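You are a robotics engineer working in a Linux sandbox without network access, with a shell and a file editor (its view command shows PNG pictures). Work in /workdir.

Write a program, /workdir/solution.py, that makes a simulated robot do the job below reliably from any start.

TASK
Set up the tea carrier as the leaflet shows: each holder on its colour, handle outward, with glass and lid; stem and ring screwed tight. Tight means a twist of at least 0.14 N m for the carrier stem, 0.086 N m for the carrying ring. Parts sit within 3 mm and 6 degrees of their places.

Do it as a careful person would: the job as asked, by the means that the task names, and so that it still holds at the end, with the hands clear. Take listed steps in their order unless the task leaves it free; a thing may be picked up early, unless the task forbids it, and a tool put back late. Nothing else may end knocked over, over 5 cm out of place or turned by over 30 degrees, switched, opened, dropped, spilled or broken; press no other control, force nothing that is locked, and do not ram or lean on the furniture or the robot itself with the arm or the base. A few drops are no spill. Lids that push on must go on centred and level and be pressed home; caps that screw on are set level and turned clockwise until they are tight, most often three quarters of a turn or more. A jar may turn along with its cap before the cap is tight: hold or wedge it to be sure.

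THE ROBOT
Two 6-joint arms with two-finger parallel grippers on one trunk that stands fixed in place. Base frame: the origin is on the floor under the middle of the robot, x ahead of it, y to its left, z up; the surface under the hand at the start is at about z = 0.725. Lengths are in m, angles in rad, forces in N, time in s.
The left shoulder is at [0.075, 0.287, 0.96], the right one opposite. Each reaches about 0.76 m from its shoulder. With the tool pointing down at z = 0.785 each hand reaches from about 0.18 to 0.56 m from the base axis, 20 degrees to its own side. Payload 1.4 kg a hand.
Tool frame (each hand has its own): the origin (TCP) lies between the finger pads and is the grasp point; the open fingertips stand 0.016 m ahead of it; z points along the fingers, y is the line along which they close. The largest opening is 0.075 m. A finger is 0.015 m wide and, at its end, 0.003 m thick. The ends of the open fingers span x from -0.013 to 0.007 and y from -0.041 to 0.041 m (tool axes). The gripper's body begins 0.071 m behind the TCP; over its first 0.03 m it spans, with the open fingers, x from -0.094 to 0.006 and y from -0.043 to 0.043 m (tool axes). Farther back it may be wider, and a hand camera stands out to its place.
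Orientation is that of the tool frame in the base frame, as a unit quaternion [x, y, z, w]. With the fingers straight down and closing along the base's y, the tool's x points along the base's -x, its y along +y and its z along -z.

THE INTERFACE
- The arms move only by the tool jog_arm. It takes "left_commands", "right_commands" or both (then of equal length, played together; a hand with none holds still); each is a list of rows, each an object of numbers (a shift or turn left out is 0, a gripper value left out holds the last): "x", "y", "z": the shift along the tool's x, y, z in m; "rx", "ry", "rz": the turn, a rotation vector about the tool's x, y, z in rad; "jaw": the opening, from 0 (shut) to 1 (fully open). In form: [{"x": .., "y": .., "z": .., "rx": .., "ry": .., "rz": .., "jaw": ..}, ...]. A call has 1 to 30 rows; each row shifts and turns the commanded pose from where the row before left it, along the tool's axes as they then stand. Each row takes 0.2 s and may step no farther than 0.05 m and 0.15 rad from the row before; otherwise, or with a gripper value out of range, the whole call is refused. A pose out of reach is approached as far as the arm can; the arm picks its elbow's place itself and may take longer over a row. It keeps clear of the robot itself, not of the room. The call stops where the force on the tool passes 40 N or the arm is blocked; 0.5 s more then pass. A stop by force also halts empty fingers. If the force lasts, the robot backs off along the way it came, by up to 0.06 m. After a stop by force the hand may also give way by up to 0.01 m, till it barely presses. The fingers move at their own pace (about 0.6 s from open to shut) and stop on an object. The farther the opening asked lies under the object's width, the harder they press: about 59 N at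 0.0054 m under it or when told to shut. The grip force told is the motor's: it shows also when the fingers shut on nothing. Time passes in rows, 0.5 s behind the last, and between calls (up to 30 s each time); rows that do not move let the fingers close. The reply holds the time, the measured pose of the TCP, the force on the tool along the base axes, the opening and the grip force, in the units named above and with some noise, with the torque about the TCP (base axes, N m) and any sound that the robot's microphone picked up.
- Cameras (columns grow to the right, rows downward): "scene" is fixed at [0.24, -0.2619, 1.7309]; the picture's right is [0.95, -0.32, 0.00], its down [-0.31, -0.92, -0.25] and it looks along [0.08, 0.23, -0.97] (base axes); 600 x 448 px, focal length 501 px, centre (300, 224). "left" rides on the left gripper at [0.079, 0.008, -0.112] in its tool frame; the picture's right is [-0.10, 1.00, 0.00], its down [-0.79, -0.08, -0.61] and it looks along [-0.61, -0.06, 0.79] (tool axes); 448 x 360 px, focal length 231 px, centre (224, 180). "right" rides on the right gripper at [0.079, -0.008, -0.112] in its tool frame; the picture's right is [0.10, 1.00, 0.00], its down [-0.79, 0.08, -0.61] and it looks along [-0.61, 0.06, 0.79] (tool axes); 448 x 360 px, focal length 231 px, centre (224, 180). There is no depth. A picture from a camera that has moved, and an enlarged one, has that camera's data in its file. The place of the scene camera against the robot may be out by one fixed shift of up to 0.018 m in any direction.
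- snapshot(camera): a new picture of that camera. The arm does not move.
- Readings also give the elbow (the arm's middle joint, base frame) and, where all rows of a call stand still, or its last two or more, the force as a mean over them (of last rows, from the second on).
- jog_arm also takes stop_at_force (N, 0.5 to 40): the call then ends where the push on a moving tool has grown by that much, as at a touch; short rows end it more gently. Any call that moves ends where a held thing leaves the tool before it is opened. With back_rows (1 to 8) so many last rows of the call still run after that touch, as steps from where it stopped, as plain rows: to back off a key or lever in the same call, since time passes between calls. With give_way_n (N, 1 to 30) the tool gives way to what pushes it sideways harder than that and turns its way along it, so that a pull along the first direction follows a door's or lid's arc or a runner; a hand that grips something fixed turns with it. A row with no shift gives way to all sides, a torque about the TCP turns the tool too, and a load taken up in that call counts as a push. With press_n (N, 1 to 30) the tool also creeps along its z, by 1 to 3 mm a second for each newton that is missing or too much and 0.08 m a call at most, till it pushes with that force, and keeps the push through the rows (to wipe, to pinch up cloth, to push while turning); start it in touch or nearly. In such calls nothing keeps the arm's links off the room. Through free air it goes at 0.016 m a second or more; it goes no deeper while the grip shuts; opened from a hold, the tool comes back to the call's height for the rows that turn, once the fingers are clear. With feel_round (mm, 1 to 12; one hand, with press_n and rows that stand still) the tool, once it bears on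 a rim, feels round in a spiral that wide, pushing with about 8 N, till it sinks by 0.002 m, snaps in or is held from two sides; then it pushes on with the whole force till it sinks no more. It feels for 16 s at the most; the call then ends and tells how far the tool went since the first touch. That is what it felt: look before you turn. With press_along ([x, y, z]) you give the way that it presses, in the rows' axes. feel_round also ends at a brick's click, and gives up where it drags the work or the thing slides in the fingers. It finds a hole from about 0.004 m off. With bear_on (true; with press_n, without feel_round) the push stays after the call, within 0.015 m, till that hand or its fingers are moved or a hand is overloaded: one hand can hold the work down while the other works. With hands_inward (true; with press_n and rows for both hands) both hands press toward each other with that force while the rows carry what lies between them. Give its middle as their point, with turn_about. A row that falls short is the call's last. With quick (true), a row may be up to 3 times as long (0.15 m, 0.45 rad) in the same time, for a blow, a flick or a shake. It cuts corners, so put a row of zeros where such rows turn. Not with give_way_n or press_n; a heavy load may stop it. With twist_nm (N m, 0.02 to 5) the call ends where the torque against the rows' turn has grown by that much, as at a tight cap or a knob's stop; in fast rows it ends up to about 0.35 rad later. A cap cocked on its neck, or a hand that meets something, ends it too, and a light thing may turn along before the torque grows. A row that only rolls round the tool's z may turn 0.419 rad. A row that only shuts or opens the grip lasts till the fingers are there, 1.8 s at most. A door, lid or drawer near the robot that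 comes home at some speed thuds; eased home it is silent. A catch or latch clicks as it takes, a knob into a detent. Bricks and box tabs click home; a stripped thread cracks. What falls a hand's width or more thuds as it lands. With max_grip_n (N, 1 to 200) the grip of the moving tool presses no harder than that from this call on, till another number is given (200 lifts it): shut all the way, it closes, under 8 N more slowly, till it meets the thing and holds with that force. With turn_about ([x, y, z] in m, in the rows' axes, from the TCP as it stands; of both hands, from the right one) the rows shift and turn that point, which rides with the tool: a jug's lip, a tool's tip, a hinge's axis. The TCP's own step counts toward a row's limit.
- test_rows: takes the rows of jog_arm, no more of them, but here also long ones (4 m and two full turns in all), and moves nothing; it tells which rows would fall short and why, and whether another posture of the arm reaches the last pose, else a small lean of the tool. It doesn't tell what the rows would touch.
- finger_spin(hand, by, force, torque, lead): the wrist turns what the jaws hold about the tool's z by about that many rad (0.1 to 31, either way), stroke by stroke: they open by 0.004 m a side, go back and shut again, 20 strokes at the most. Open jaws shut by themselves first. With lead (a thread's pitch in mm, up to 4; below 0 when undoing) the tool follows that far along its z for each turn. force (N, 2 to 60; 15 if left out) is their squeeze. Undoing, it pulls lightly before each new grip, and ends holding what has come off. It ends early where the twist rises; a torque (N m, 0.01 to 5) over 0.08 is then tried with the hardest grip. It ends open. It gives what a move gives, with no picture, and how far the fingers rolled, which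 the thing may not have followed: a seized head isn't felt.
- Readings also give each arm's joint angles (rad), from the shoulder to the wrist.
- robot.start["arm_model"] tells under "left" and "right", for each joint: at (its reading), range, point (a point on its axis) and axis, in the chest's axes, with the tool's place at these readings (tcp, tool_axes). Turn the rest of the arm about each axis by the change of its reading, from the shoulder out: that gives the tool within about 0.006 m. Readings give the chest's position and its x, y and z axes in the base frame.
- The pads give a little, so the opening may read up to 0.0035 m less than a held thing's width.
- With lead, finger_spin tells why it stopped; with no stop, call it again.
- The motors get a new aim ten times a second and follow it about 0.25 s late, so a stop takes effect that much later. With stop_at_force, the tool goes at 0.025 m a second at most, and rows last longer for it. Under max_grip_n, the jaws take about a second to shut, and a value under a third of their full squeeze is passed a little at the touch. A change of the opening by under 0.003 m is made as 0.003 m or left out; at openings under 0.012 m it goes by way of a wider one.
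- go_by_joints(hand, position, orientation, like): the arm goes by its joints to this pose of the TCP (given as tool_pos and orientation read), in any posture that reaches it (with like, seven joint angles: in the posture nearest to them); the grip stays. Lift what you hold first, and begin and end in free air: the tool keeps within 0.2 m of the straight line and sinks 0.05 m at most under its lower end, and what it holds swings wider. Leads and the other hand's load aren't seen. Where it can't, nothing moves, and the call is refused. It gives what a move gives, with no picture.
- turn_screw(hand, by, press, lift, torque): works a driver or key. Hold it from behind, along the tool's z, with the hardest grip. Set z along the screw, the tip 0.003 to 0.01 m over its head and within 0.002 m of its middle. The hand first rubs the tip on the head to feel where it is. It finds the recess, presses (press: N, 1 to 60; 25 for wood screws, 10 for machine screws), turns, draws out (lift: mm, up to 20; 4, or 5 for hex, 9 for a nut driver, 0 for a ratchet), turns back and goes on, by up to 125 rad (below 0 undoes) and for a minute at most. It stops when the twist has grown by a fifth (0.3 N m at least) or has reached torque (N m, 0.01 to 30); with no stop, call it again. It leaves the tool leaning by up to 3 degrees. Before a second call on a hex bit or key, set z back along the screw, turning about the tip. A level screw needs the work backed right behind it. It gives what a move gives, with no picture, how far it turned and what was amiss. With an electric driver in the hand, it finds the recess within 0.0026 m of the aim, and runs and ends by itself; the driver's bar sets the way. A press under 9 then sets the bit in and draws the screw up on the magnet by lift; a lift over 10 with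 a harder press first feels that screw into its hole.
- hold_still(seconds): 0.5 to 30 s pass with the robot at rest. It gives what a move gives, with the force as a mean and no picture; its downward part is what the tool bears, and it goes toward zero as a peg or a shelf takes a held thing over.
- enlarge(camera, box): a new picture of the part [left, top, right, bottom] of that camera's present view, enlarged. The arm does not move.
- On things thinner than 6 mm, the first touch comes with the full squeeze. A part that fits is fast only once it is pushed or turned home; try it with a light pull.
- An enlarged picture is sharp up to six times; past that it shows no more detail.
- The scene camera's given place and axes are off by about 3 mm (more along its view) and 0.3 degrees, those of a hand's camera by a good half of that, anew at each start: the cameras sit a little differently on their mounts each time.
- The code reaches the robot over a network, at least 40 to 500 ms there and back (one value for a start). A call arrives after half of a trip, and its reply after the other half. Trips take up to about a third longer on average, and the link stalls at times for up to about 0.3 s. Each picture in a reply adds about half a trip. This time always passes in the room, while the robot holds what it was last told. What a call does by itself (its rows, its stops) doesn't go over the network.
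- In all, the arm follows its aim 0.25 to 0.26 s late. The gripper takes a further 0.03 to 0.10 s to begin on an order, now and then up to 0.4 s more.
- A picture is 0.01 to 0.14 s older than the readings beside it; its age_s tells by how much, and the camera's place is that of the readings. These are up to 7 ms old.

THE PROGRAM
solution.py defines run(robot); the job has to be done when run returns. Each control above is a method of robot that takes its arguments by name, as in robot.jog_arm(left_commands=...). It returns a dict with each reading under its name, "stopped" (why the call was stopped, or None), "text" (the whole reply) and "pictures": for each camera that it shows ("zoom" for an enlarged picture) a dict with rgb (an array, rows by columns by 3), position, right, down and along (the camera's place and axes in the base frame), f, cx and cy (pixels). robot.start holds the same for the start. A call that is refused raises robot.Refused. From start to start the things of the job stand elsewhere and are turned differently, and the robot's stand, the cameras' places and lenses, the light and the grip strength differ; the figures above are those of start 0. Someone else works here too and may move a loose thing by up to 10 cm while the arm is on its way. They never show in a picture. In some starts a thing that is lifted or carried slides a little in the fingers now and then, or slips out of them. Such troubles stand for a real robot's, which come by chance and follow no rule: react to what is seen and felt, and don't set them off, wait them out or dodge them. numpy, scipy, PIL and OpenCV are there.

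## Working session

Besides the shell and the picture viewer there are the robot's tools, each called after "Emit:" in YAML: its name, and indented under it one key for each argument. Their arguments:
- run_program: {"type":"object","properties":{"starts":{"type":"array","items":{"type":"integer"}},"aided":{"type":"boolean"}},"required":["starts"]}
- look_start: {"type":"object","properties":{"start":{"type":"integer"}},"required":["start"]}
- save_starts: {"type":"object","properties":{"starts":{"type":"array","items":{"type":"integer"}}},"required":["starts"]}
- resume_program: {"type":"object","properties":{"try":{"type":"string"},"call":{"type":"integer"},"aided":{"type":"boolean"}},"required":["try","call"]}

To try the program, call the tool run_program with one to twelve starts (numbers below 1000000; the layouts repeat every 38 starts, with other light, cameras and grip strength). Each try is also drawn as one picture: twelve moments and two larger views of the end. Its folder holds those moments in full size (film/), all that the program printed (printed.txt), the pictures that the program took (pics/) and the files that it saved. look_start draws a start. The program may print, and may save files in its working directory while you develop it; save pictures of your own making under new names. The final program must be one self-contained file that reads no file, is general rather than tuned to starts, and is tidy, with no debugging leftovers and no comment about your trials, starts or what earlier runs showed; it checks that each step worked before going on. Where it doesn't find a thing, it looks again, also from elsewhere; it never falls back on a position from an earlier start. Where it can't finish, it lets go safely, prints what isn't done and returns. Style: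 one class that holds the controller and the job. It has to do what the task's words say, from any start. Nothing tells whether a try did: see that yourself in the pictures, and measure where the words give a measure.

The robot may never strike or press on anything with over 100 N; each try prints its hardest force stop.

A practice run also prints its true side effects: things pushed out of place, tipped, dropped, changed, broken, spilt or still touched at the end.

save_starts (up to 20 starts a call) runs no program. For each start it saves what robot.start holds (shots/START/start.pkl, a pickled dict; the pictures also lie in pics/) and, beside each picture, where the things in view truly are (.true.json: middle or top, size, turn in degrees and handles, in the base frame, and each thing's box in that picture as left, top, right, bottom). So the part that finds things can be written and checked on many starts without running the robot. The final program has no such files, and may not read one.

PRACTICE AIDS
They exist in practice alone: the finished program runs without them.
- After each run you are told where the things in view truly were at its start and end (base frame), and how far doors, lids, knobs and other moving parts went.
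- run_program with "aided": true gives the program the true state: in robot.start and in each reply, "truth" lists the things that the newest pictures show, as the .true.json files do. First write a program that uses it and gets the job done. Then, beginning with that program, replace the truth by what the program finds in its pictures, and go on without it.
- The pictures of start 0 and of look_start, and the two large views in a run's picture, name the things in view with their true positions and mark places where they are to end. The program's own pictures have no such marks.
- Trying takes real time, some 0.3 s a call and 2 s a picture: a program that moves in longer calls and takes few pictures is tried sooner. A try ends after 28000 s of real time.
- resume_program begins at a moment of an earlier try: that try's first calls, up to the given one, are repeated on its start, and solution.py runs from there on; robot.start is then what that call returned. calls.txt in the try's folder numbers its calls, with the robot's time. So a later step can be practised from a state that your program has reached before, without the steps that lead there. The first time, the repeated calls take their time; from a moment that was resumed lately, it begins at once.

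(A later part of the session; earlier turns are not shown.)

```bash
cd /workdir && cat src/c_pictures.py src/d_room.py
```

```text
# ---------------------------------------------------------------- pictures

def camera_pose(picture):
    pose = shift(picture["position"])
    pose[:3, :3] = Rotation.from_matrix(np.c_[picture["right"], picture["down"], picture["along"]]).as_matrix()
    return pose


def project(view, points):
    local = moved(inv(view.pose), points)
    return local[..., :2] / np.maximum(local[..., 2:], 0.01) * view.f + view.centre


def sample(image, pixels):
    pixels = np.clip(pixels, -1e4, 1e4).astype(np.float32)
    values = cv2.remap(image, np.atleast_2d(pixels[..., 0]), np.atleast_2d(pixels[..., 1]), cv2.INTER_LINEAR)
    return values.reshape(pixels.shape[:-1] + image.shape[2:])


def edge_directions(tone, faint):
    """Doubled direction of the edges as two channels, of length 1 where they are well over faint."""
    dx, dy = (cv2.Scharr(tone, -1, 1 - k, k, scale=1 / 32) for k in (0, 1))
    xx, yy, xy = (np.einsum("ijk,ijk->ij", a, b) for a, b in ((dx, dx), (dy, dy), (dx, dy)))
    return np.dstack([xx - yy, 2 * xy]) / (xx + yy + faint ** 2)[..., None]


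def doubled(normals):
    return np.stack([normals[..., 0] ** 2 - normals[..., 1] ** 2, 2 * normals[..., 0] * normals[..., 1]], -1)


def edges_in_view(view, kind, pose, screens):
    """Edge points and tangents, in its own frame, that the view should show of a part at this pose."""
    eye = moved(inv(pose), view.pose[:3, 3])
    spacing = max(1.2 * MM, 3 * norm(eye) / view.f)
    points, tangents = (np.vstack(part) for part in zip(*[outline(body, eye, spacing) for body in SHAPES[kind]]))
    placed = moved(pose, points)
    shown = sample(view.free, project(view, placed)) > 0
    for bodies, where, seen_from in ((SHAPES[kind], points, eye), (screens, placed, view.pose[:3, 3])):
        for body in bodies:
            if shown.any() and not body.clear:
                shown[shown] = ~hidden_by(body, where[shown], seen_from)
    return Item(points=points[shown], tangents=tangents[shown])


def pixels_of(view, edges, pose):
    """Pixels and normals of a part's edges."""
    pixels = project(view, moved(pose, edges.points))
    along = project(view, moved(pose, edges.points + 0.1 * MM * edges.tangents)) - pixels
    return pixels, unit(along)[:, ::-1] * [-1, 1]


def best_offset(view, pixels, normals, spread):
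    """The shift in the picture that lays an outline on edges best, and how well it does."""
    reach = int(np.clip(3 * spread, 2, 60))
    low, high = np.round(pixels.min(0)).astype(int), np.round(pixels.max(0)).astype(int)
    stencil = np.zeros((*(high - low + 1)[::-1], 2), np.float32)
    np.add.at(stencil, tuple((np.round(pixels).astype(int) - low).T[::-1]), doubled(normals) / len(pixels))
    field = np.pad(view.edges, ((reach, reach), (reach, reach), (0, 0)))
    score = cv2.matchTemplate(field[low[1]:high[1] + 2 * reach + 1, low[0]:high[0] + 2 * reach + 1], stencil, cv2.TM_CCORR)
    offsets = np.dstack(np.meshgrid(*[np.arange(-reach, reach + 1)] * 2))
    best = np.argmax(score - 0.015 * (offsets ** 2).sum(-1) / spread ** 2)
    return offsets.reshape(-1, 2)[best], score.flat[best]


def nearest_edges(view, pixels, normals, spread):
    """Offset along the normals to the likeliest picture edge, and that edge's weight."""
    steps = np.arange(-np.ceil(2 * spread) - 1, np.ceil(2 * spread) + 1.1, 0.5)
    line = pixels[:, None] + steps[:, None] * normals[:, None]
    rows = [sample(view.tone, line + side * normals[:, None, ::-1] * [-1, 1]) for side in (-1.2, 0, 1.2)]
    mean = sum(rows) / 3
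    across = norm(mean[:, 2:] - mean[:, :-2], axis=2)
    before, peak, after, steps = across[:, :-2], across[:, 1:-1], across[:, 2:], steps[2:-2]
    strength = np.maximum(peak - 0.6 * norm(rows[2] - rows[0], axis=2)[:, 2:-2], 0)
    weight = np.where((peak >= before) & (peak > after), strength / (strength + 0.025), 0)
    best = np.arange(len(pixels)), (weight * np.exp(-0.5 * (steps / spread) ** 2)).argmax(1)
    offset = steps + 0.25 * (before - after) / np.minimum(before - 2 * peak + after, -1e-9)
    return np.clip(offset[best], -3 * spread, 3 * spread), weight[best]


def level_grid(low, high, cell, height):
    x, y = np.meshgrid(np.arange(low[0], high[0], cell), np.arange(low[1], high[1], cell))
    return np.dstack([x, y, np.full(x.shape, TABLE + height)])


def tray_by_colour(view):
    """The tray's rough pose, from the triangle of its red, green and blue sockets."""
    cell = 3 * MM
    grid = level_grid((0.05, -0.5), (0.75, 0.5), cell, 8 * MM)
    pixels = project(view, grid)
    tone = sample(view.tone, pixels) * sample(view.free, pixels)[..., None]
    purity = (tone - np.maximum(np.roll(tone, 1, 2), np.roll(tone, 2, 2))) / (tone + 0.1)
    purity = cv2.blur(np.clip(purity / np.float32([0.35, 0.22, 0.25]), 0, 1), (15, 15))
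    best = Item(score=0.45, pose=None)
    for yaw in np.arange(0, 360, 3) * DEGREE:
        steps = np.round((spin(2, yaw) @ SOCKETS[[0, 2, 3]])[:, 1::-1, 3] / cell).astype(int)
        seen = np.array([np.roll(purity[..., k], -step, (0, 1)) for k, step in enumerate(steps)])
        score = (seen.min(0) + seen.mean(0)) / 2 * (seen.min(0) > 0.4)
        if score.max() > best.score:
            best = Item(score=score.max(), pose=shift(grid.reshape(-1, 3)[score.argmax()] - 8 * MM * UP) @ spin(2, yaw))
    return best.pose


def from_above(views, low, high, height):
    """Mean tone and edge directions of the views, laid on a level plane in cells of 1 mm."""
    size = np.ceil((np.array(high) - low) / MM).astype(int)
    total = np.zeros((size[1], size[0], 6), np.float32)
    coarse = level_grid(low, high, 0.01, height)
    for view in views:
        rows, columns = np.nonzero(sample(view.free, project(view, coarse)))
        if len(rows):
            first, last = np.maximum([columns.min() - 1, rows.min() - 1], 0) * 10, np.minimum(np.array([columns.max() + 1, rows.max() + 1]) * 10, size)
            plane = inv(view.pose) @ shift(np.r_[low + first * MM, TABLE + height])
            lens = np.array([[view.f, 0, view.centre[0]], [0, view.f, view.centre[1]], [0, 0, 1]])
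            warp = lens @ (plane[:3, [0, 1, 3]] * [MM, MM, 1])
            tone, free = (cv2.warpPerspective(image, warp, (last - first).tolist(), flags=cv2.INTER_LINEAR | cv2.WARP_INVERSE_MAP)
                          for image in (view.tone, view.free))
            layers = np.dstack([tone, edge_directions(tone, 0.008), np.ones_like(free)])
            total[first[1]:last[1], first[0]:last[0]] += layers * free[..., None]
    return total[..., :3] / (total[..., 5:] + 1e-6), total[..., 3:5] / np.maximum(total[..., 5:], 1)


def circle_kernel(radius):
    offsets = np.dstack(np.meshgrid(*[np.arange(-int(radius) - 2, int(radius) + 3)] * 2))
    band = np.maximum(1 - abs(norm(offsets, axis=2) - radius), 0)
    return band / band.sum(), doubled(unit(offsets))


def circle_score(edges, radius):
    """How well the edges round each cell follow a circle of that radius (in cells)."""
    band, directions = circle_kernel(radius)
    return sum(cv2.filter2D(edges[..., k], -1, band * directions[..., k]) for k in (0, 1))


def painted(tone, paint):
    """How well each cell's colour lies within the paint's ranges of green to red and of blue to green."""
    ratios = (tone[..., 1:] + 0.01) / (tone[..., :2] + 0.01)
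    low, high = np.array(PAINTS[paint], np.float32).T
    return np.clip(1 + np.minimum(ratios - low, high - ratios).min(-1) / 0.05, 0, 1) * (tone.max(-1) > 0.05)


def leaflet_foot(tone, low, tray):
    """Pose of the middle of the leaflet's lower edge: the start of a wide white sheet beyond the tray."""
    white, best = painted(tone, "white"), Item(score=60, pose=None)
    for yaw in np.arange(-30, 31) * DEGREE:
        frame = shift(tray) @ spin(2, yaw)
        grid = moved(frame, level_grid((0.1, -0.5), (0.55, 0.5), 2 * MM, -TABLE))
        strip = sample(white, (grid[..., :2] - low) / MM)
        step = np.roll(cv2.blur(strip, (9, 1)), -6, 1) - np.roll(cv2.blur(strip, (5, 1)), 3, 1)
        score = cv2.blur(step, (1, 211), borderType=cv2.BORDER_CONSTANT) * 211
        if score.max() > best.score:
            best = Item(score=score.max(), pose=shift(grid.reshape(-1, 3)[score.argmax()]) @ spin(2, yaw))
    return best.pose


def peaks(score, count, apart):
    """Columns and rows of the highest peaks."""
    score, found = score.copy(), []
    for _ in range(count):
        found.append(cv2.minMaxLoc(score)[3])
        cv2.circle(score, found[-1], apart, -9, -1)
    return found


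# ---------------------------------------------------------------- room to move

def cylinder(low, high, radius, pose=np.eye(4)):
    return Item(pose=pose @ shift(MM * UP * (low + high) / 2), half=MM * np.array([radius, (high - low) / 2]))


def box(low, high, pose=np.eye(4)):
    return Item(pose=pose @ shift(MM * np.add(low, high) / 2), half=MM * np.subtract(high, low) / 2)


SOLIDS = {
    "tray": [cylinder(0, 12, 104), cylinder(12, 18, 4)],
    "holder": [cylinder(0, 36, 24), box((24, -3, 10), (42, 3, 35))],
    "glass": [cylinder(0, 40, 21), cylinder(40, 78, 25.5)],
    "lid": [cylinder(0, 9, 27), cylinder(9, 12, 17), cylinder(12, 27, 7)],
    "bowl": [cylinder(0, 30, 28)],
    "cover": [cylinder(0, 8, 28), cylinder(8, 20, 10)],
    "stem": [cylinder(0, 30, 10), cylinder(30, 104, 5.5), cylinder(104, 117, 14.4), cylinder(117, 173, 4)],
    "ring": [cylinder(0, 12, 11.2), cylinder(-3, 3, 19, shift((0, 0, 0.033)) @ spin(0, np.pi / 2))],
    "block": [cylinder(0, 38, 43)],
    "leaflet": [box((0, -215, -150), (305, 215, 2), spin(1, -60 * DEGREE))],
}
STAND = [box((-200, -435, 797), (174, 435, 863))] + [cylinder(-100, 260, 75, shift(at)) for at in SHOULDERS.values()]


def gripper_balls(opening):
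    """Balls (x, y, z, radius) that enclose the gripper and its camera, in the tool frame."""
    finger = []
    for z in (16, 11, 5, -2, -10, -19, -29, -39, -50, -60):
        back = np.interp(z, (-60, -45, -25, 16), (-94, -60, -40, -13))
        for x in np.linspace(7, back, int((7 - back) / (14 - z / 2.5)) + 3):
            finger += [(x, opening / MM / 2 + y, z, 0) for y in (0, 3 + (16 - z) * 17 / 76)]
    body = [(x, y, -88, 17) for x, y in product((-80, -56, -32, -8), (-36, -12, 12, 36))]
    wrist = [(-44, 0, -125, 32), (-44, 0, -160, 32), (-44, 0, -200, 38), (-100, 0, -190, 42), (-80, 0, -120, 22)]
    camera = [(79, -12, -112, 15), (79, 12, -112, 15)] + [(x, 0, -112, 8) for x in (0, 15, 30, 45, 60)]
    return MM * np.vstack([finger, np.array(finger) * [1, -1, 1, 1], body, wrist, camera])


def surface_points(solids):
    points = []
    for solid in solids:
        if len(solid.half) == 3:
            local = np.array(list(product((-1, 1), repeat=3))) * solid.half
        else:
            rim = solid.half[0] * heading(np.arange(0, 6.28, min(0.8, 0.01 / solid.half[0])))
            local = np.vstack([rim + z * UP for z in np.linspace(-1, 1, int(solid.half[1] / 0.01) + 2) * solid.half[1]])
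        points.append(moved(solid.pose, local))
    return np.vstack(points)


def distance_to(solids, points, far=0.05):
    """Distance from each point to the nearest solid, negative inside. Points come in rows of near neighbours."""
    least = np.full(points.shape[:-1], far + 0.045)
    low, high = points.min(-2), points.max(-2)
    for solid in solids:
        middle = solid.pose[:3, 3]
        near = norm(np.clip(middle, low, high) - middle, axis=-1) < norm(solid.half) + far + 0.045
        if near.any():
            local = abs((points[near] - middle) @ solid.pose[:3, :3])
            if len(solid.half) == 2:
                local = np.stack([np.hypot(local[..., 0], local[..., 1]), local[..., 2]], -1)
            beyond = local - solid.half
            least[near] = np.minimum(least[near], norm(np.maximum(beyond, 0), axis=-1) + np.minimum(beyond.max(-1), 0))
    return least




# ---------------------------------------------------------------- grasps

YAWS, TILTS = np.arange(0, 360, 10) * DEGREE, np.arange(-35, 56, 5) * DEGREE
TURNED = np.add.outer(range(len(YAWS)), range(len(YAWS))) % len(YAWS)
RISE, PRESS = 0.045, 0.005
LEAST_SLIDE = DEGREE * np.array([0.6, 1.5, 1.5, 1.5, 1.2, 1.2])


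def grip_for(kind, tips, top, width, widest, depth):
    """The grasps of an upright part, by yaw and tilt. In mm: to what height the fingertips reach down from
    what top, the part's width there and at most above, and how deep it sinks into its place."""
    bite = MM * np.c_[-3 + 7 * np.clip(TILTS / 0.8, -1, 1), 0 * TILTS, 12 + 0 * TILTS]
    poses = pointing(*np.meshgrid(YAWS, TILTS, indexing="ij")) @ shift(-bite)
    lowest = moved(poses, MM * np.array([(7, 0, 16), (-13, 0, 16)]))[..., 2].min(-1)
    poses[..., 2, 3] += tips * MM - lowest
    balls = np.vstack([gripper_balls((widest + more) * MM) for more in (6, 16)])
    gaps = (distance_to(SOLIDS[kind], moved(poses, balls[:, :3])) - balls[:, 3]).min(-1)
    return Item(poses=poses, costs=np.where(gaps > 2 * MM, (TILTS / 0.6) ** 2, np.inf), height=(tips + 8) * MM, width=width * MM,
                hover=(top - tips + 4) * MM, wide=(widest + 16) * MM, loose=(widest + 8) * MM, depth=depth * MM)


GRIPS = {kind: grip_for(kind, *sizes) for kind, sizes in {
    "holder": (15, 36, 48, 48, 8), "glass": (54, 78, 49, 51, 32), "lid": (15.5, 27, 14, 14, 6.5),
    "stem": (101, 117, 29, 29, 9.5), "bowl": (8, 30, 56, 56, 56), "cover": (10.5, 20, 20, 20, 31)}.items()}
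```

```bash
cd /workdir && cat src/e_filter.py src/f_moving.py
```

```text
# ---------------------------------------------------------------- the job

def spreads(across, height, lean, yaw):
    """Standard deviations of a pose, from mm and degrees."""
    return np.array([across * MM, across * MM, height * MM, lean * DEGREE, lean * DEGREE, yaw * DEGREE])


# Spread of each joint's error: offset, give per N m, half its play, and what varies with posture.
JOINT_ERRORS = DEGREE * np.array([[1.5, 1.5, 1.5, 3.0, 3.0, 3.0], [0.0, 0.1, 0.15, 0.6, 0.6, 0.3],
                                  [0.15, 0.03, 0.03, 0.05, 0.1, 0.1], [0.04, 0.05, 0.07, 0.08, 0.08, 0.08]])
WIDEST = 0.075
ROUGH, FINE = (8, 6, 4, 3, 2, 1.5, 1, 1), (3, 2, 1.5, 1, 1)
SIGHT = np.array([-np.sin(0.28), 0, np.cos(0.28)])


class TeaCarrierJob:
    def __init__(self, robot):
        self.robot = robot
        self.state, self.covariance = np.zeros(0), np.zeros((0, 0))
        self.arms = [self.add_arm(name) for name in SHOULDERS]
        self.note(robot.start)
        for arm in self.arms:
            picture = robot.start["pictures"][arm.name]
            arm.lens = Item(f=picture["f"], centre=np.array([picture["cx"], picture["cy"]]),
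                            size=np.array(np.shape(picture["rgb"])[1::-1]))
            arm.camera = self.add_frame(arm, inv(arm.reading) @ camera_pose(picture), spreads(1.5, 1.5, 0.2, 0.2))
            arm.grip = self.add_frame(arm, np.eye(4), np.zeros(6))
        self.things, self.footings = [], []
        self.tray, self.leaflet, self.bowl = map(self.add_thing, ("tray", "leaflet", "bowl"))
        self.holders = [self.add_thing("holder", colour) for colour in COLOURS]
        self.cover, *self.lids = map(self.add_thing, ["cover"] + ["lid"] * 5)
        self.stem, self.block, *self.glasses, self.ring = map(self.add_thing, ["stem", "block"] + ["glass"] * 5 + ["ring"])

    # ------------------------------------------------------------ estimate

    def add_unknowns(self, spread):
        self.state = np.r_[self.state, 0 * spread]
        self.covariance = block_diag(self.covariance, np.diag(spread ** 2))
        return slice(len(self.state) - len(spread), len(self.state))

    def add_frame(self, parent, pose, spread, **more):
        return Item(parent=parent, pose=pose, slot=self.add_unknowns(spread), joints=None, **more)

    def add_arm(self, name):
        return Item(name=name, parent=self.add_frame(None, shift(SHOULDERS[name]), spreads(4, 4, 0.3, 0.1)),
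                    slot=self.add_unknowns(JOINT_ERRORS.ravel()), joints=None, play=np.zeros(6), held=None, parked=False)

    def add_thing(self, kind, colour=None):
        self.things.append(self.add_frame(None, np.eye(4), np.zeros(6), kind=kind, colour=colour, found=False,
                                          fitted=False, support=0.0, name=colour + " holder" if colour else kind))
        return self.things[-1]

    def known(self):
        return [thing for thing in self.things if thing.found]

    def reset(self, frame, parent, pose, spread):
        """Starts afresh on a frame's pose, which is given relative to the parent."""
        frame.parent, frame.pose = parent, pose
        self.state[frame.slot] = self.covariance[frame.slot] = self.covariance[:, frame.slot] = 0
        self.loosen(frame, spread)

    def loosen(self, frame, spread):
        self.covariance[frame.slot, frame.slot] += np.diag(spread ** 2)

    @staticmethod
    def error_terms(arm, joints):
        return np.hstack([np.eye(6), np.diag(gravity_torques(joints)), np.diag(arm.play), np.eye(6)])

    def pose(self, frame, within=None):
        """A frame's pose in the room or within another frame. An arm's frame is its tool."""
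        if frame is None:
            return np.eye(4)
        own = nudged(frame.pose, self.state[frame.slot]) if frame.joints is None else links(self.true_joints(frame))[-1]
        pose = self.pose(frame.parent) @ own
        return pose if within is None else inv(self.pose(within)) @ pose

    def twist_slope(self, frame):
        """How a frame's twist in the room depends on the unknowns."""
        if frame is None:
            return np.zeros((6, len(self.state)))
        above, slope = self.pose(frame.parent), self.twist_slope(frame.parent)
        if frame.joints is None:
            axes = above[:3, :3]
            slope[:, frame.slot] = np.block([[axes, np.cross(self.pose(frame)[:3, 3], axes.T).T], [0 * axes, axes]])
        else:
            slope[:, frame.slot] = joint_twists(above @ links(self.true_joints(frame))) @ frame.terms
        return slope

    def slope_between(self, frame, other):
        """How the frame's shift and turn against the other depend on the unknowns."""
        slope = self.twist_slope(frame) - self.twist_slope(other)
        slope[:3] += np.cross(slope[3:].T, self.pose(frame)[:3, 3]).T
        return slope

    def suggest(self, frame, other, pose, spread):
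        """Corrects the estimate by word that the frame, as judged from the other, has this pose in the room."""
        slope = self.slope_between(frame, other)
        link = self.covariance @ slope.T
        gain = link @ inv(slope @ link + np.diag(spread ** 2))
        self.state += gain @ change_between(self.pose(frame), pose)
        self.covariance -= gain @ link.T

    def note(self, reply):
        """Takes in the readings of a reply."""
        self.reply = reply
        for arm in self.arms:
            arm.reading = shift(reply[arm.name + "_tool_pos"])
            arm.reading[:3, :3] = Rotation.from_quat(reply[arm.name + "_orientation"]).as_matrix()
            arm.opening = reply[arm.name + "_opening"]
            joints = joints_for(inv(arm.parent.pose) @ arm.reading)
            step = joints - (joints if arm.joints is None else arm.joints)
            arm.play = np.clip(arm.play + step / [0.002, 0.01, 0.01, 0.01, 0.01, 0.01], -1, 1)
            arm.joints, arm.terms = joints, self.error_terms(arm, joints)
            kept, varying = np.exp(-norm(step) / 0.3), np.arange(arm.slot.stop - 6, arm.slot.stop)
            self.state[varying] *= kept
            self.covariance[varying] *= kept
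            self.covariance[:, varying] *= kept
            self.covariance[varying, varying] += (1 - kept ** 2) * JOINT_ERRORS[-1] ** 2

    # ------------------------------------------------------------ seeing

    def picture(self, arm, middle=None, zoom=1.0):
        """A view from the arm's camera, enlarged round the pixel middle."""
        if zoom < 1.1:
            return self.make_view(arm, self.robot.snapshot(camera=arm.name)["pictures"][arm.name])
        half = arm.lens.size / zoom / 2
        middle = np.clip(middle, half, arm.lens.size - half)
        reply = self.robot.enlarge(camera=arm.name, box=np.r_[middle - half, middle + half].tolist())
        return self.make_view(arm, reply["pictures"]["zoom"])

    def make_view(self, arm, picture):
        tone = cv2.GaussianBlur(np.sqrt(np.asarray(picture["rgb"], np.float32) / 255), (0, 0), 0.7)
        view = Item(arm=arm, tone=tone, f=picture["f"], centre=np.array([picture["cx"], picture["cy"]]) - 0.5,
                    pose=self.pose(arm.camera, arm), free=np.zeros(tone.shape[:2], np.uint8))
        view.free[3:-3, 3:-3] = 1
        for hull in gripper_hulls(arm.opening):
            margins = np.vstack([hull + 1.5 * MM * side for side in np.r_[np.eye(3), -np.eye(3)]])
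            cv2.fillConvexPoly(view.free, cv2.convexHull(project(view, margins).astype(np.int32)), 0)
        view.edges = edge_directions(tone, 0.008) * view.free[..., None]
        view.pose = self.pose(arm.camera)
        return view

    def screens(self, view, thing):
        """The opaque bodies of other things that may stand between the thing and the camera."""
        eye, corners = view.pose[:3, 3], moved(self.pose(thing), surface_points(SOLIDS[thing.kind]))
        bodies = [Item(**{**vars(body), "pose": pose @ body.pose}) for other in self.known() if other is not thing
                  for pose in [self.pose(other)] for body in SHAPES.get(other.kind, ()) if not body.clear]
        return [body for body in bodies if may_hide(body, corners, eye)]

    def trace(self, view, thing):
        return Item(thing=thing, **vars(edges_in_view(view, thing.kind, self.pose(thing), self.screens(view, thing))))

    def lay_over(self, view, trace):
        """Puts a trace where the present estimate has it in the picture."""
        trace.pose = self.pose(trace.thing)
        trace.slope = self.slope_between(trace.thing, view.arm.camera)
        trace.range = norm(trace.pose[:3, 3] - view.pose[:3, 3])
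        trace.pixels, trace.normals = pixels_of(view, trace, trace.pose)

    def weigh(self, view, trace, offset, spread):
        """What the picture's edges tell about a trace's pose: information, pull, and the noise of the whole."""
        found, weight = nearest_edges(view, trace.pixels + offset, trace.normals, spread)
        trace.support = np.mean(weight * np.exp(-0.5 * found ** 2))
        weight = weight / np.hypot(1, found / spread) / (0.7 + spread)
        points = moved(trace.pose, trace.points)
        local = moved(inv(view.pose), points)
        gradient = np.c_[trace.normals, -(trace.normals * local[:, :2]).sum(1) / local[:, 2]] * view.f / local[:, 2:]
        gradient = gradient @ view.pose[:3, :3].T
        rows = np.c_[gradient, np.cross(points - trace.pose[:3, 3], gradient)] * weight[:, None]
        size = points.std(0).max() + MM
        depth = (trace.pose[:3, 3] - view.pose[:3, 3]) * 0.1 * MM / size
        noise = np.diag(np.repeat([0.1 * MM, 0.15 * MM / size], 3) ** 2)
        noise[:3, :3] += np.outer(depth, depth)
        return rows.T @ rows, rows.T @ ((found + trace.normals @ offset) * weight), noise

    def match(self, view, things, rounds=FINE):
        """Corrects the estimate by a view. Each thing's support tells how well the picture shows it."""
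        before = self.state.copy()
        for thing in things:
            thing.support = 0.0
        traces = [trace for trace in (self.trace(view, thing) for thing in things) if len(trace.points) >= 15]
        for count, spread in enumerate(rounds):
            if not traces:
                break
            facts = []
            for trace in traces:
                self.lay_over(view, trace)
                offset = np.zeros(2)
                if count == 0:
                    doubt = np.sqrt(np.trace(trace.slope[:3] @ self.covariance @ trace.slope[:3].T) / 2)
                    offset = best_offset(view, trace.pixels, trace.normals, doubt * view.f / trace.range + 0.5)[0]
                facts.append(self.weigh(view, trace, offset, spread))
            slope = np.vstack([trace.slope for trace in traces])
            informations, pulls, noises = zip(*facts)
            information, link = block_diag(*informations), self.covariance @ slope.T
            gain = link @ inv(np.eye(len(slope)) + information @ (slope @ link + block_diag(*noises)))
            self.state = before + gain @ (np.concatenate(pulls) + information @ slope @ (self.state - before))
            view.pose = self.pose(view.arm.camera)
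        seen = [trace for trace in traces if trace.support > LEAST_SUPPORT[trace.thing.kind]]
        if len(seen) < len(traces):
            self.state = before
            view.pose = self.pose(view.arm.camera)
            worst = min(traces, key=lambda trace: trace.support / LEAST_SUPPORT[trace.thing.kind])
            return self.match(view, [trace.thing for trace in traces if trace is not worst], rounds)
        if seen:
            covariance = self.covariance - gain @ information @ link.T
            self.covariance = (covariance + covariance.T) / 2
        for trace in seen:
            trace.thing.support = trace.support
        return seen

    def follow(self, view, things, frame, spread):
        """Matches things that ride on a frame which may have shifted by about spread. Returns whether any shows."""
        state, covariance, outcomes = self.state, self.covariance, []
        for share, rounds in ((0, FINE), (1, ROUGH)):
            self.state, self.covariance = state.copy(), covariance.copy()
            self.loosen(frame, share * spread)
            view.pose = self.pose(view.arm.camera)
            seen = self.match(view, things, rounds)
            outcomes.append(Item(worth=sum(trace.support * len(trace.points) for trace in seen) * (1 - 0.12 * share),
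                                 state=self.state, covariance=self.covariance, supports=[thing.support for thing in things]))
        best = max(outcomes, key=lambda outcome: outcome.worth)
        self.state, self.covariance = best.state, best.covariance
        view.pose = self.pose(view.arm.camera)
        for thing, support in zip(things, best.supports):
            thing.support = support
        return best.worth > 0

    # ------------------------------------------------------------ moving

    def true_joints(self, arm, tool=None):
        """The arm's true joint angles, now or for tool poses."""
        if tool is None:
            return arm.joints + arm.terms @ self.state[arm.slot]
        return joints_for(inv(self.pose(arm.parent)) @ tool)

    def tool_at(self, arm, joints):
        return self.pose(arm.parent) @ links(joints)[..., -1, :, :]

    def limits(self, arm):
        offsets = self.state[arm.slot][:6]
        return np.maximum(JOINT_LOW + offsets, JOINT_LOW - [1, 1, 0.1, 1, 1, 1]) + 0.035, JOINT_HIGH + offsets - 0.035

    def slack(self, arm, joints):
        """How far the joints are within their limits."""
        low, high = self.limits(arm)
        return np.minimum(joints - low, high - joints).min(-1)

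    def obstacles(self, *but):
        """The solids of all known things that no hand holds."""
        left_out = [id(thing) for thing in but + tuple(arm.held for arm in self.arms)]
        return [Item(pose=pose @ solid.pose, half=solid.half) for thing in self.known() if id(thing) not in left_out
                for pose in [self.pose(thing)] for solid in SOLIDS[thing.kind]]

    def clearance(self, arm, joints, opening, obstacles, load=None):
        """Least gap between the arm, with its load, and the table or the obstacles, for each row of joints."""
        chain = self.pose(arm.parent) @ links(joints)
        balls = gripper_balls(opening)
        if load is not None:
            points = moved(self.pose(load, arm), surface_points(SOLIDS[load.kind]))
            balls = np.vstack([balls, np.c_[points, np.zeros(len(points))]])
        points = moved(chain[:, -1], balls[:, :3])
        gaps = np.minimum(distance_to(obstacles + STAND, points), points[..., 2] - TABLE) - balls[:, 3]
        forearm = np.linspace(chain[:, 2, :3, 3], chain[:, 3, :3, 3], 7, axis=1)
        return np.minimum(gaps.min(1), distance_to(obstacles, forearm).min(1) - 0.045)

    def jog(self, arm, path, opening=None, still=1, **options):
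        """Takes the arm through rows of true joint angles. Returns why it stopped, if it did."""
        aims = []
        for joints in path:
            read = joints - arm.terms @ self.state[arm.slot]
            aims.append(arm.parent.pose @ links(joints - self.error_terms(arm, read) @ self.state[arm.slot])[-1])
        rows = []
        for start, end in zip([arm.reading] + aims, aims):
            step = change_between(np.eye(4), inv(start) @ end)
            count = int(max(norm(step[:3]) / 0.048, norm(step[3:]) / 0.145)) + 1
            rows += [dict(zip(("x", "y", "z", "rx", "ry", "rz"), (step / count).tolist())) for _ in range(count)]
        rows += [{"x": 0.0} for _ in range(still)]
        if opening is not None:
            rows[0]["jaw"] = float(np.clip(opening / WIDEST, 0, 1))
        for first in range(0, len(rows), 30):
            self.note(self.robot.jog_arm(**{arm.name + "_commands": rows[first:first + 30]}, **options))
            if self.reply["stopped"]:
                break
        return self.reply["stopped"]

    def move(self, arm, path, **options):
        if self.jog(arm, path, **options):
            raise RuntimeError("the %s arm was stopped: %s" % (arm.name, self.reply["stopped"]))

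    def line(self, arm, goal, step=0.015):
        """Joint rows along the straight line from where the tool is to the goal."""
        start = self.pose(arm)
        change = change_between(start, goal)
        count = int(max(norm(change[:3]) / step, norm(change[3:]) / 0.1)) + 1
        return self.true_joints(arm, np.array([nudged(start, change * (k + 1) / count) for k in range(count)]))

    def through(self, arm, stations):
        """Joint rows that pass the stations, evenly and with short steps of the tool."""
        rows = []
        for start, end in zip(stations, stations[1:]):
            tools = self.tool_at(arm, np.linspace(start, end, 5))
            length = norm(np.diff(tools[:, :3, 3], axis=0), axis=1).sum()
            rows += list(np.linspace(start, end, int(max(length / 0.025, abs(end - start).max() / 0.11)) + 2)[1:])
        return np.array(rows)

    def route(self, arm, goal):
        """The best of several ways to the goal's joint angles: up, across and down."""
        start, obstacles = self.true_joints(arm), self.obstacles()
        ends = np.array([start, goal])
        tools = self.tool_at(arm, ends)
        lowest = TABLE + self.clearance_below(arm, tools)
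        inward = -heading(ends[:, 0])
        ways = [[start, goal]] if lowest.min() > TABLE + 0.1 or norm(np.diff(tools[:, :3, 3], axis=0)[0, :2]) < 0.04 else []
        for back, height in product((0, 0.06, 0.14), (0.1, 0.13, 0.2, 0.25)):
            raised = shift(np.outer(np.maximum(TABLE + height - lowest, 0), UP)) @ tools
            first, last = np.clip(self.true_joints(arm, raised), *self.limits(arm))
            drawn = np.clip(self.true_joints(arm, shift(back * inward) @ raised), *self.limits(arm))
            ways.append([start, first, *drawn[:2 * (back > 0)], last, goal])
        least = min(self.clearance(arm, ends, arm.opening, obstacles, arm.held).min() - 3 * MM, 0.02)
        best = None
        for way in ways:
            rows = self.through(arm, way)
            finer = np.vstack([rows, (rows[1:] + rows[:-1]) / 2])
            gaps = self.clearance(arm, finer, arm.opening, obstacles, arm.held)
            cost = (np.maximum(0.025 - gaps, 0) ** 2).sum() * 1e4 + 1e3 * max(least - gaps.min(), 0) + 0.02 * len(rows)
            if best is None or cost < best.cost:
                best = Item(cost=cost, rows=rows, gap=gaps.min())
            if gaps.min() > max(least, 0.012):
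                break
        if best.gap < min(least, 3 * MM):
            raise RuntimeError("no free way for the %s arm" % arm.name)
        return best.rows

    def clearance_below(self, arm, tools):
        """Height over the table of the lowest point of the gripper and its load."""
        points = gripper_balls(arm.opening)
        lowest = (moved(tools, points[:, :3])[..., 2] - points[:, 3]).min(-1)
        if arm.held:
            load = moved(self.pose(arm.held, arm), surface_points(SOLIDS[arm.held.kind]))
            lowest = np.minimum(lowest, moved(tools, load)[..., 2].min(-1))
        return lowest - TABLE

    def travel(self, arm, goal, opening=0.0):
        """Goes to the goal's joint angles, once the other arm is out of the way. An empty hand opens that far."""
        for other in self.arms:
            if other is not arm:
                self.park(other)
        arm.parked = False
        if not arm.held and abs(arm.opening - opening) > 3 * MM:
            self.jog(arm, [], opening)
        self.move(arm, self.route(arm, goal))

    def park(self, arm):
        if not arm.parked:
            outward = np.sign(SHOULDERS[arm.name][1]) * 0.9
            rest = shift(SHOULDERS[arm.name] + 0.25 * heading(outward) + 0.06 * UP) @ pointing(outward, 0)
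            self.jog(arm, self.route(arm, self.true_joints(arm, rest)), still=0)
            arm.parked = True

    def vantages(self, arm, point, distances, lowest=0.1):
        """Postures from which the camera sees the point past the fingers, with the view's slant and length."""
        toward = bearing(point - SHOULDERS[arm.name])
        yaw, tilt, distance = np.array(list(product(toward + np.linspace(-1.8, 1.8, 13), np.arange(-0.45, 1, 0.15), distances))).T
        tools = pointing(yaw, tilt)
        sight = tools[:, :3, :3] @ SIGHT
        tools = shift(point - distance[:, None] * sight) @ tools @ shift(-arm.camera.pose[:3, 3])
        joints = self.true_joints(arm, tools)
        keep = (self.slack(arm, joints) > 0.05) & (self.clearance_below(arm, tools) > lowest)
        if keep.any():
            keep[keep] = self.clearance(arm, joints[keep], arm.opening, self.obstacles(), arm.held) > 0.025
        return Item(joints=joints[keep], tools=tools[keep], sight=sight[keep], slant=np.arccos(-sight[keep, 2]), distance=distance[keep])

    def look_at(self, arm, point, breadth):
        """A view, from where the arm is, that shows about that breadth round the point."""
        whole = Item(pose=self.pose(arm.camera), f=arm.lens.f, centre=arm.lens.centre)
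        pixels = project(whole, point + breadth / 2 * np.r_[np.eye(3), -np.eye(3)])
        zoom = min((arm.lens.size / np.ptp(pixels, axis=0)).min(), 6)
        return self.picture(arm, (pixels.min(0) + pixels.max(0)) / 2, zoom)
```

```bash
cd /workdir && cat src/g_survey.py src/h_handling.py src/z_end.py
```

```text
    # ------------------------------------------------------------ finding things

    def overview(self, arm, point):
        """A view from high above of the table round the point."""
        options = self.vantages(arm, point, (0.33, 0.38, 0.43, 0.5), lowest=0.22)
        cost = options.slant + 0.3 * abs(options.joints[:, 5]) + 3 * options.distance + 99 * (options.tools[:, 0, 3] > 0.5)
        if not len(cost) or cost.min() > 99:
            return None
        self.travel(arm, options.joints[cost.argmin()])
        whole = Item(pose=self.pose(arm.camera), f=arm.lens.f, centre=arm.lens.centre)
        return self.picture(arm, project(whole, point), 2)

    def find_tray(self, arm):
        """Finds the tray by its red, green and blue sockets, and corrects the arm's estimate on it."""
        spots = [(0.4, 0), (0.28, 0), (0.52, 0), (0.4, -0.2), (0.4, 0.2), (0.25, -0.2), (0.25, 0.2)]
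        for x, y in ([self.pose(self.tray)[:2, 3]] if self.tray.found else []) + spots:
            view = self.overview(arm, np.array([x, y, TABLE]))
            pose = view and tray_by_colour(view)
            if pose is None:
                continue
            saved = self.state.copy(), self.covariance.copy()
            if not self.tray.found:
                self.reset(self.tray, None, pose, spreads(30, 0.2, 0.1, 10))
            self.suggest(self.tray, arm.camera, pose, spreads(4, 20, 10, 4))
            view.pose = self.pose(arm.camera)
            if self.match(view, [self.tray], ROUGH):
                self.tray.found = True
                return
            self.state, self.covariance = saved
        raise RuntimeError("the tray was not found")

    def calibrate(self, arm):
        """Looks at the tray from postures as different as can be."""
        visited, good = [self.true_joints(arm)], 0
        while good < 7:
            if len(visited) > 14:
                raise RuntimeError("the %s camera does not show the tray" % arm.name)
            middle = self.pose(self.tray)[:3, 3]
            options = self.vantages(arm, middle, (0.3, 0.34, 0.4), lowest=0.21)
            apart = norm((options.joints[:, None] - visited) * [2, 1, 1, 1, 2, 0.6], axis=2).min(1)
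            apart -= 2 * np.maximum(apart - 0.4 - 0.4 * good, 0) + 9 * (options.tools[:, 0, 3] > 0.5) + 9 * (options.slant > 0.8)
            visited.append(options.joints[apart.argmax()])
            self.travel(arm, visited[-1])
            good += len(self.match(self.look_at(arm, middle, 0.25), [self.tray], ROUGH))

    def survey(self, parts):
        """Looks over the whole table for the parts."""
        views = []
        for arm in self.arms:
            for k, y in enumerate(np.sign(SHOULDERS[arm.name][1]) * np.array([0.085, 0.285, 0.485])):
                views += [self.overview(arm, np.array([x, y, TABLE])) for x in (0.22, 0.39, 0.56, 0.73)[::(-1) ** k]]
        views, low, high = [view for view in views if view], np.array([0.1, -0.6]), np.array([0.86, 0.6])
        if not self.leaflet.found:
            foot = leaflet_foot(from_above(views, low, high, 0)[0], low, self.pose(self.tray)[:3, 3])
            if foot is not None:
                self.leaflet.pose, self.leaflet.found = foot, True
        self.recognise(views, parts, low, high)

    def evidence(self, views, part, poses):
        """The one of several poses close together at which the views show the part best, and how well they do."""
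        self.reset(part, None, poses[0], np.zeros(6))
        total, count = np.zeros(len(poses)), np.full(len(poses), 30)
        corners = moved(poses[0], surface_points(SOLIDS[part.kind]))
        for view in views:
            if sample(view.free, project(view, corners)).mean() > 0.25:
                screens, scale = self.screens(view, part), view.f / norm(poses[0][:3, 3] - view.pose[:3, 3])
                for k, pose in enumerate(poses):
                    edges = edges_in_view(view, part.kind, pose, screens)
                    if len(edges.points) >= 15:
                        total[k] += len(edges.points) * best_offset(view, *pixels_of(view, edges, pose), MM * scale)[1]
                        count[k] += len(edges.points)
        best = np.argmax(total - 0.3 * count)
        return poses[best], total[best] / count[best]

    def recognise(self, views, parts, low, high):
        """Looks for the parts in the views, between two corners on the table, where no other thing stands."""
        levels = {height: from_above(views, low, high, height * MM) for kind in {part.kind for part in parts}
                  for height in {circle[1] for circle in LOOKS[kind].circles}}
        for part in parts:
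            part.found = False
        for part in parts:
            look = LOOKS[part.kind]
            radius, height, paint = look.coat
            coat = cv2.filter2D(painted(levels[height][0], paint or part.colour), -1, circle_kernel(radius)[0])
            score = sum(circle_score(levels[z][1], r) for r, z in look.circles) / len(look.circles) * np.minimum(0.2 + 1.3 * coat, 1)
            taken = distance_to(self.obstacles(), level_grid(low, high, 4 * MM, 5 * MM)) < 0.012
            score[cv2.resize(taken.astype(np.uint8), None, fx=4, fy=4)[:score.shape[0], :score.shape[1]] > 0] = 0
            best = Item(merit=0.0)
            for cell in peaks(score, 4, 12):
                if score[cell[::-1]] > max(0.15, 0.7 * score.max()):
                    poses = shift(np.r_[low + MM * np.array(cell), TABLE]) @ ATTITUDES.get(part.kind, TURNS[:1])
                    pose, shown = self.evidence(views, part, poses)
                    merit = (2 * shown + score[cell[::-1]]) / 3
                    self.say(part.name, cell, score[cell[::-1]], merit) #DEV
                    if merit > best.merit:
                        best = Item(merit=merit, pose=pose)
            part.found, part.merit = best.merit > LEAST_MERIT[part.kind], best.merit
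            if part.found:
                self.reset(part, None, best.pose, spreads(3, 0.3, 0.3, 4) + spreads(0, 2, 3, 0) * (part.kind in ("stem", "ring")))
                self.footings.append(best.pose[:2, 3])
                if part is self.stem:
                    self.block.pose, self.block.found = shift(np.r_[moved(best.pose, 0.03 * UP)[:2], TABLE]), True

    # ------------------------------------------------------------ planning grasps

    def grasp_costs(self, arm, part, pose, opening, top):
        """How awkward each grasp is from the part's pose up to top; inf where the arm can't reach or has no room."""
        joints = self.true_joints(arm, shift(np.outer([0, top / 2, top], UP))[:, None, None] @ pose @ GRIPS[part.kind].poses)
        slack = self.slack(arm, joints).min(0)
        gap = np.zeros(slack.shape)
        if (slack > 0).any():
            gap[slack > 0] = self.clearance(arm, joints[:, slack > 0].reshape(-1, 6), opening, self.obstacles(part)).reshape(3, -1).min(0)
        cost = (np.maximum(0.015 - gap, 0) / 0.005) ** 2 + (np.maximum(0.2 - slack, 0) / 0.1) ** 2
        return np.where(gap > 3 * MM, cost + joints[0, ..., 4] ** 2 + 0.2 * joints[0, ..., 5] ** 2, np.inf)

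    def free_spots(self, part):
        """Places on the table, between those where things have stood, with room for the part."""
        grid = level_grid((0.25, -0.4), (0.58, 0.41), 0.035, 0).reshape(-1, 3)
        grid = grid[Delaunay(self.footings).find_simplex(grid[:, :2]) >= 0]
        room = distance_to(self.obstacles(part), grid[:, None] + np.outer([0.01, 0.04], UP)).min(1)
        return shift(grid[(room > 0.05) & (norm(grid - self.pose(part)[:3, 3], axis=1) > 0.04)])

    def plan(self, part, goal):
        """The part's next move: to the goal if one grasp serves at both ends, else to a free spot that leads on."""
        grip = GRIPS[part.kind]
        picks = [self.grasp_costs(arm, part, self.pose(part), grip.wide, RISE) + grip.costs for arm in self.arms]
        places = [self.grasp_costs(arm, part, goal, grip.loose, max(grip.depth + 0.02, RISE)) for arm in self.arms]
        if part is self.stem:
            places = [place[TURNED[-9:].tolist() + [TURNED[0]]].mean(0) for place in places]
        moves = []

        def consider(stop, costs, onward):
            for arm, pick, place in zip(self.arms, picks, costs):
                total = pick + place[TURNED] + onward[:, None, None]
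                turn, yaw, tilt = np.unravel_index(total.argmin(), total.shape)
                moves.append(Item(cost=total.min(), arm=arm, grasp=grip.poses[yaw, tilt], final=stop is goal,
                                  turn=spin(2, YAWS[turn]), stop=stop))

        consider(goal, places, np.where((YAWS > 0) & (part.kind == "holder"), np.inf, 0))
        if min(move.cost for move in moves) > 9 and part is not self.stem:
            ends = [grip.costs + (place if part.kind == "holder" else place.min(0)) for place in places]
            for spot in self.free_spots(part):
                costs = [self.grasp_costs(arm, part, spot, grip.wide, RISE) for arm in self.arms]
                consider(spot, costs, 4 + np.min([(cost[TURNED] + end).min((1, 2)) for cost, end in zip(costs, ends)], 0))
        return min(moves, key=lambda move: move.cost)

    # ------------------------------------------------------------ picking and placing

    def settle(self, arm, frame, goal, near):
        """Brings the tool or its load down to a pose in free air.

        The joints stick and slip in small moves, so each correction is a hop that makes all of them slide."""
        ends = self.true_joints(arm, shift([0 * UP, 0.016 * UP]) @ goal @ self.pose(arm, frame))
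        hop = ends[1] - ends[0]
        more = np.copysign(np.maximum(LEAST_SLIDE - abs(hop), 0), hop)
        shares = np.array([0.5, 1, 0.83, 0.67, 0.5, 0.33, 0.17, 0])
        for count in range(9):
            now = self.pose(frame)
            aim = nudged(now, change_between(now, goal) * (1 if count < 2 else 0.6))
            path = self.true_joints(arm, aim @ self.pose(arm, frame)) + np.outer(shares, hop) + np.outer(np.maximum(2 * shares - 1, 0), more)
            self.move(arm, path[int(now[2, 3] - goal[2, 3] > 0.008):])
            miss = change_between(self.pose(frame), goal)
            self.say("  miss", miss * [1e3, 1e3, 1e3, 57, 57, 57]) #DEV
            if norm(miss[:2]) < near + 0.08 * MM * count and abs(miss[2]) < 2 * MM and norm(miss[3:]) < 1.2 * DEGREE:
                return
        if norm(miss[:3]) > 4 * MM:
            raise RuntimeError("the %s hand does not get to its place" % arm.name)

    def sink(self, arm, frame, goal, height=0.0):
        """Lowers the tool or its load toward that height over a pose. Returns the height that it got to."""
        self.move(arm, self.line(arm, goal @ shift(height * UP) @ self.pose(arm, frame), 4 * MM))
        self.say("  sink", height, change_between(goal, self.pose(frame)) * [1e3, 1e3, 1e3, 57, 57, 57], self.reply[arm.name + "_wrist_force"]) #DEV
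        return (inv(goal) @ self.pose(frame))[2, 3]

    def rise(self, arm, height, axis=UP):
        self.move(arm, self.line(arm, shift(height * axis) @ self.pose(arm), 8 * MM))

    def view_of(self, arm, *things, more=()):
        """A view that shows the things, and more points, as large as can be."""
        points = np.vstack([moved(self.pose(thing), surface_points(SOLIDS[thing.kind])) for thing in things] + list(more))
        pixels = project(Item(pose=self.pose(arm.camera), f=arm.lens.f, centre=arm.lens.centre), points)
        zoom = min((arm.lens.size / (np.ptp(pixels, axis=0) + 24)).min(), 4)
        return self.picture(arm, (pixels.min(0) + pixels.max(0)) / 2, zoom)

    def watch(self, arm, part):
        """Looks at a part that stands on its own."""
        if not self.follow(self.view_of(arm, part), [part], part, spreads(6, 0, 0, 10)):
            raise RuntimeError("the %s is not where it was" % part.name)

    def watch_load(self, arm, view):
        if not self.follow(view, [arm.held], arm.grip, np.r_[3 * MM, 0, 3 * MM, 0.02, 0.1, 0.02]):
            raise RuntimeError("the %s does not show in the hand" % arm.held.name)

    def watch_tray(self, view):
        things = [thing for thing in self.known() if thing is self.tray or thing.parent is self.tray]
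        if not self.follow(view, things, self.tray, spreads(5, 0, 0, 3)):
            raise RuntimeError("the tray is not where it was")

    def grasp(self, arm, part, force=25):
        """Shuts the fingers on a part, which from then on rides on the hand."""
        grip, standing = GRIPS[part.kind], self.pose(part)
        self.jog(arm, [], 0.0, max_grip_n=force)
        self.say("  opening", arm.opening, self.reply[arm.name + "_grip_force"]) #DEV
        if not -4.5 * MM < arm.opening - grip.width < 3 * MM:
            raise RuntimeError("the fingers missed the %s" % part.name)
        between = inv(self.pose(arm)) @ standing @ shift(grip.height * UP)
        axis = between[:3, 2]
        between = nudged(between, np.r_[0, -between[1, 3], 0, np.cross(axis, unit(axis * [1, 0, 1]))])
        self.reset(arm.grip, arm, between, np.r_[2 * MM, 0.2 * MM, 2 * MM, 0.012, 0.05, 0.012])
        self.reset(part, arm.grip, shift(-grip.height * UP), spreads(0, 0, 0, 3))
        self.suggest(part, None, standing, spreads(3, 0.3, 2, 10))
        arm.held = part

    def release(self, arm, parent):
        """Opens the fingers. The part from then on rides on the parent."""
        part, arm.held = arm.held, None
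        self.reset(part, parent, self.pose(part, parent), spreads(1, 1, 1.5, 2))
        self.jog(arm, [], GRIPS[part.kind].loose)

    def pick(self, arm, part, grasp):
        grip = GRIPS[part.kind]
        self.travel(arm, self.true_joints(arm, self.pose(part) @ shift(RISE * UP) @ grasp), grip.wide)
        self.watch(arm, part)
        self.settle(arm, arm, self.pose(part) @ shift(grip.hover * UP) @ grasp, 1.2 * MM)
        self.watch(arm, part)
        self.move(arm, self.line(arm, self.pose(part) @ grasp, 4 * MM))
        self.say("  at", change_between(self.pose(part) @ grasp, self.pose(arm)) * [1e3, 1e3, 1e3, 57, 57, 57]) #DEV
        self.grasp(arm, part)
        self.rise(arm, RISE, self.pose(part)[:3, 2])
        self.watch_load(arm, self.view_of(arm, part))

    def bring(self, arm, part, seat):
        """Takes the held part to just over the way into its seat, a pose on the tray."""
        depth = GRIPS[part.kind].depth
        self.travel(arm, self.true_joints(arm, self.pose(self.tray) @ shift((depth + 0.02) * UP) @ seat @ self.pose(arm, part)))
        for height, near in ((7 * MM, 9 * MM), (3 * MM, 0.5 * MM)):
            around = moved(self.pose(self.tray) @ seat, 0.04 * heading(YAWS) + (depth - 0.015) * UP)
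            view = self.view_of(arm, part, more=[around])
            self.watch_load(arm, view)
            self.watch_tray(view)
            self.settle(arm, part, self.pose(self.tray) @ shift((depth + height) * UP) @ seat, near)

    def insert(self, arm, part, seat):
        """Sets the held part on its seat. If it catches on the way, it is lifted and aimed anew."""
        depth = GRIPS[part.kind].depth
        for _ in range(4):
            self.bring(arm, part, seat)
            goal = self.pose(self.tray) @ seat
            if depth < 0.012 or self.sink(arm, part, goal, depth - 7 * MM) < depth - 3.5 * MM:
                if self.sink(arm, part, goal, -PRESS) < 2.5 * MM:
                    return
            self.rise(arm, depth + 0.02 - (inv(goal) @ self.pose(part))[2, 3])
        raise RuntimeError("the %s does not go into its place" % part.name)

    def put(self, part, seat):
        """Puts a part on its seat, a pose on the tray."""
        while True:
            move = self.plan(part, self.pose(self.tray) @ seat)
            self.say("PLAN", part.name, move.arm.name, move.cost, move.final, np.degrees(np.arccos(-move.grasp[2, 2]))) #DEV
            if move.cost == np.inf:
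                raise RuntimeError("no hand can bring the %s to its place" % part.name)
            arm = move.arm
            self.pick(arm, part, move.grasp)
            if move.final:
                self.insert(arm, part, seat @ move.turn)
                self.rise(arm, PRESS)
                self.release(arm, self.tray)
                self.rise(arm, RISE)
                self.watch_tray(self.view_of(arm, part))
                self.say("PLACED", part.name, round(part.support, 2), brief(inv(seat @ move.turn) @ self.pose(part, self.tray))) #DEV
                return
            stop = move.stop @ move.turn
            self.travel(arm, self.true_joints(arm, shift(0.025 * UP) @ stop @ self.pose(arm, part)))
            self.sink(arm, part, stop, 8 * MM)
            self.sink(arm, part, stop, -PRESS)
            self.rise(arm, PRESS)
            self.release(arm, None)
            self.reset(part, None, shift(np.r_[self.pose(part)[:2, 3], TABLE]) @ move.turn, spreads(2, 0.3, 0.3, 4))
            self.rise(arm, RISE)
            self.watch(arm, part)

def run(robot):
    TeaCarrierJob(robot).run()
```

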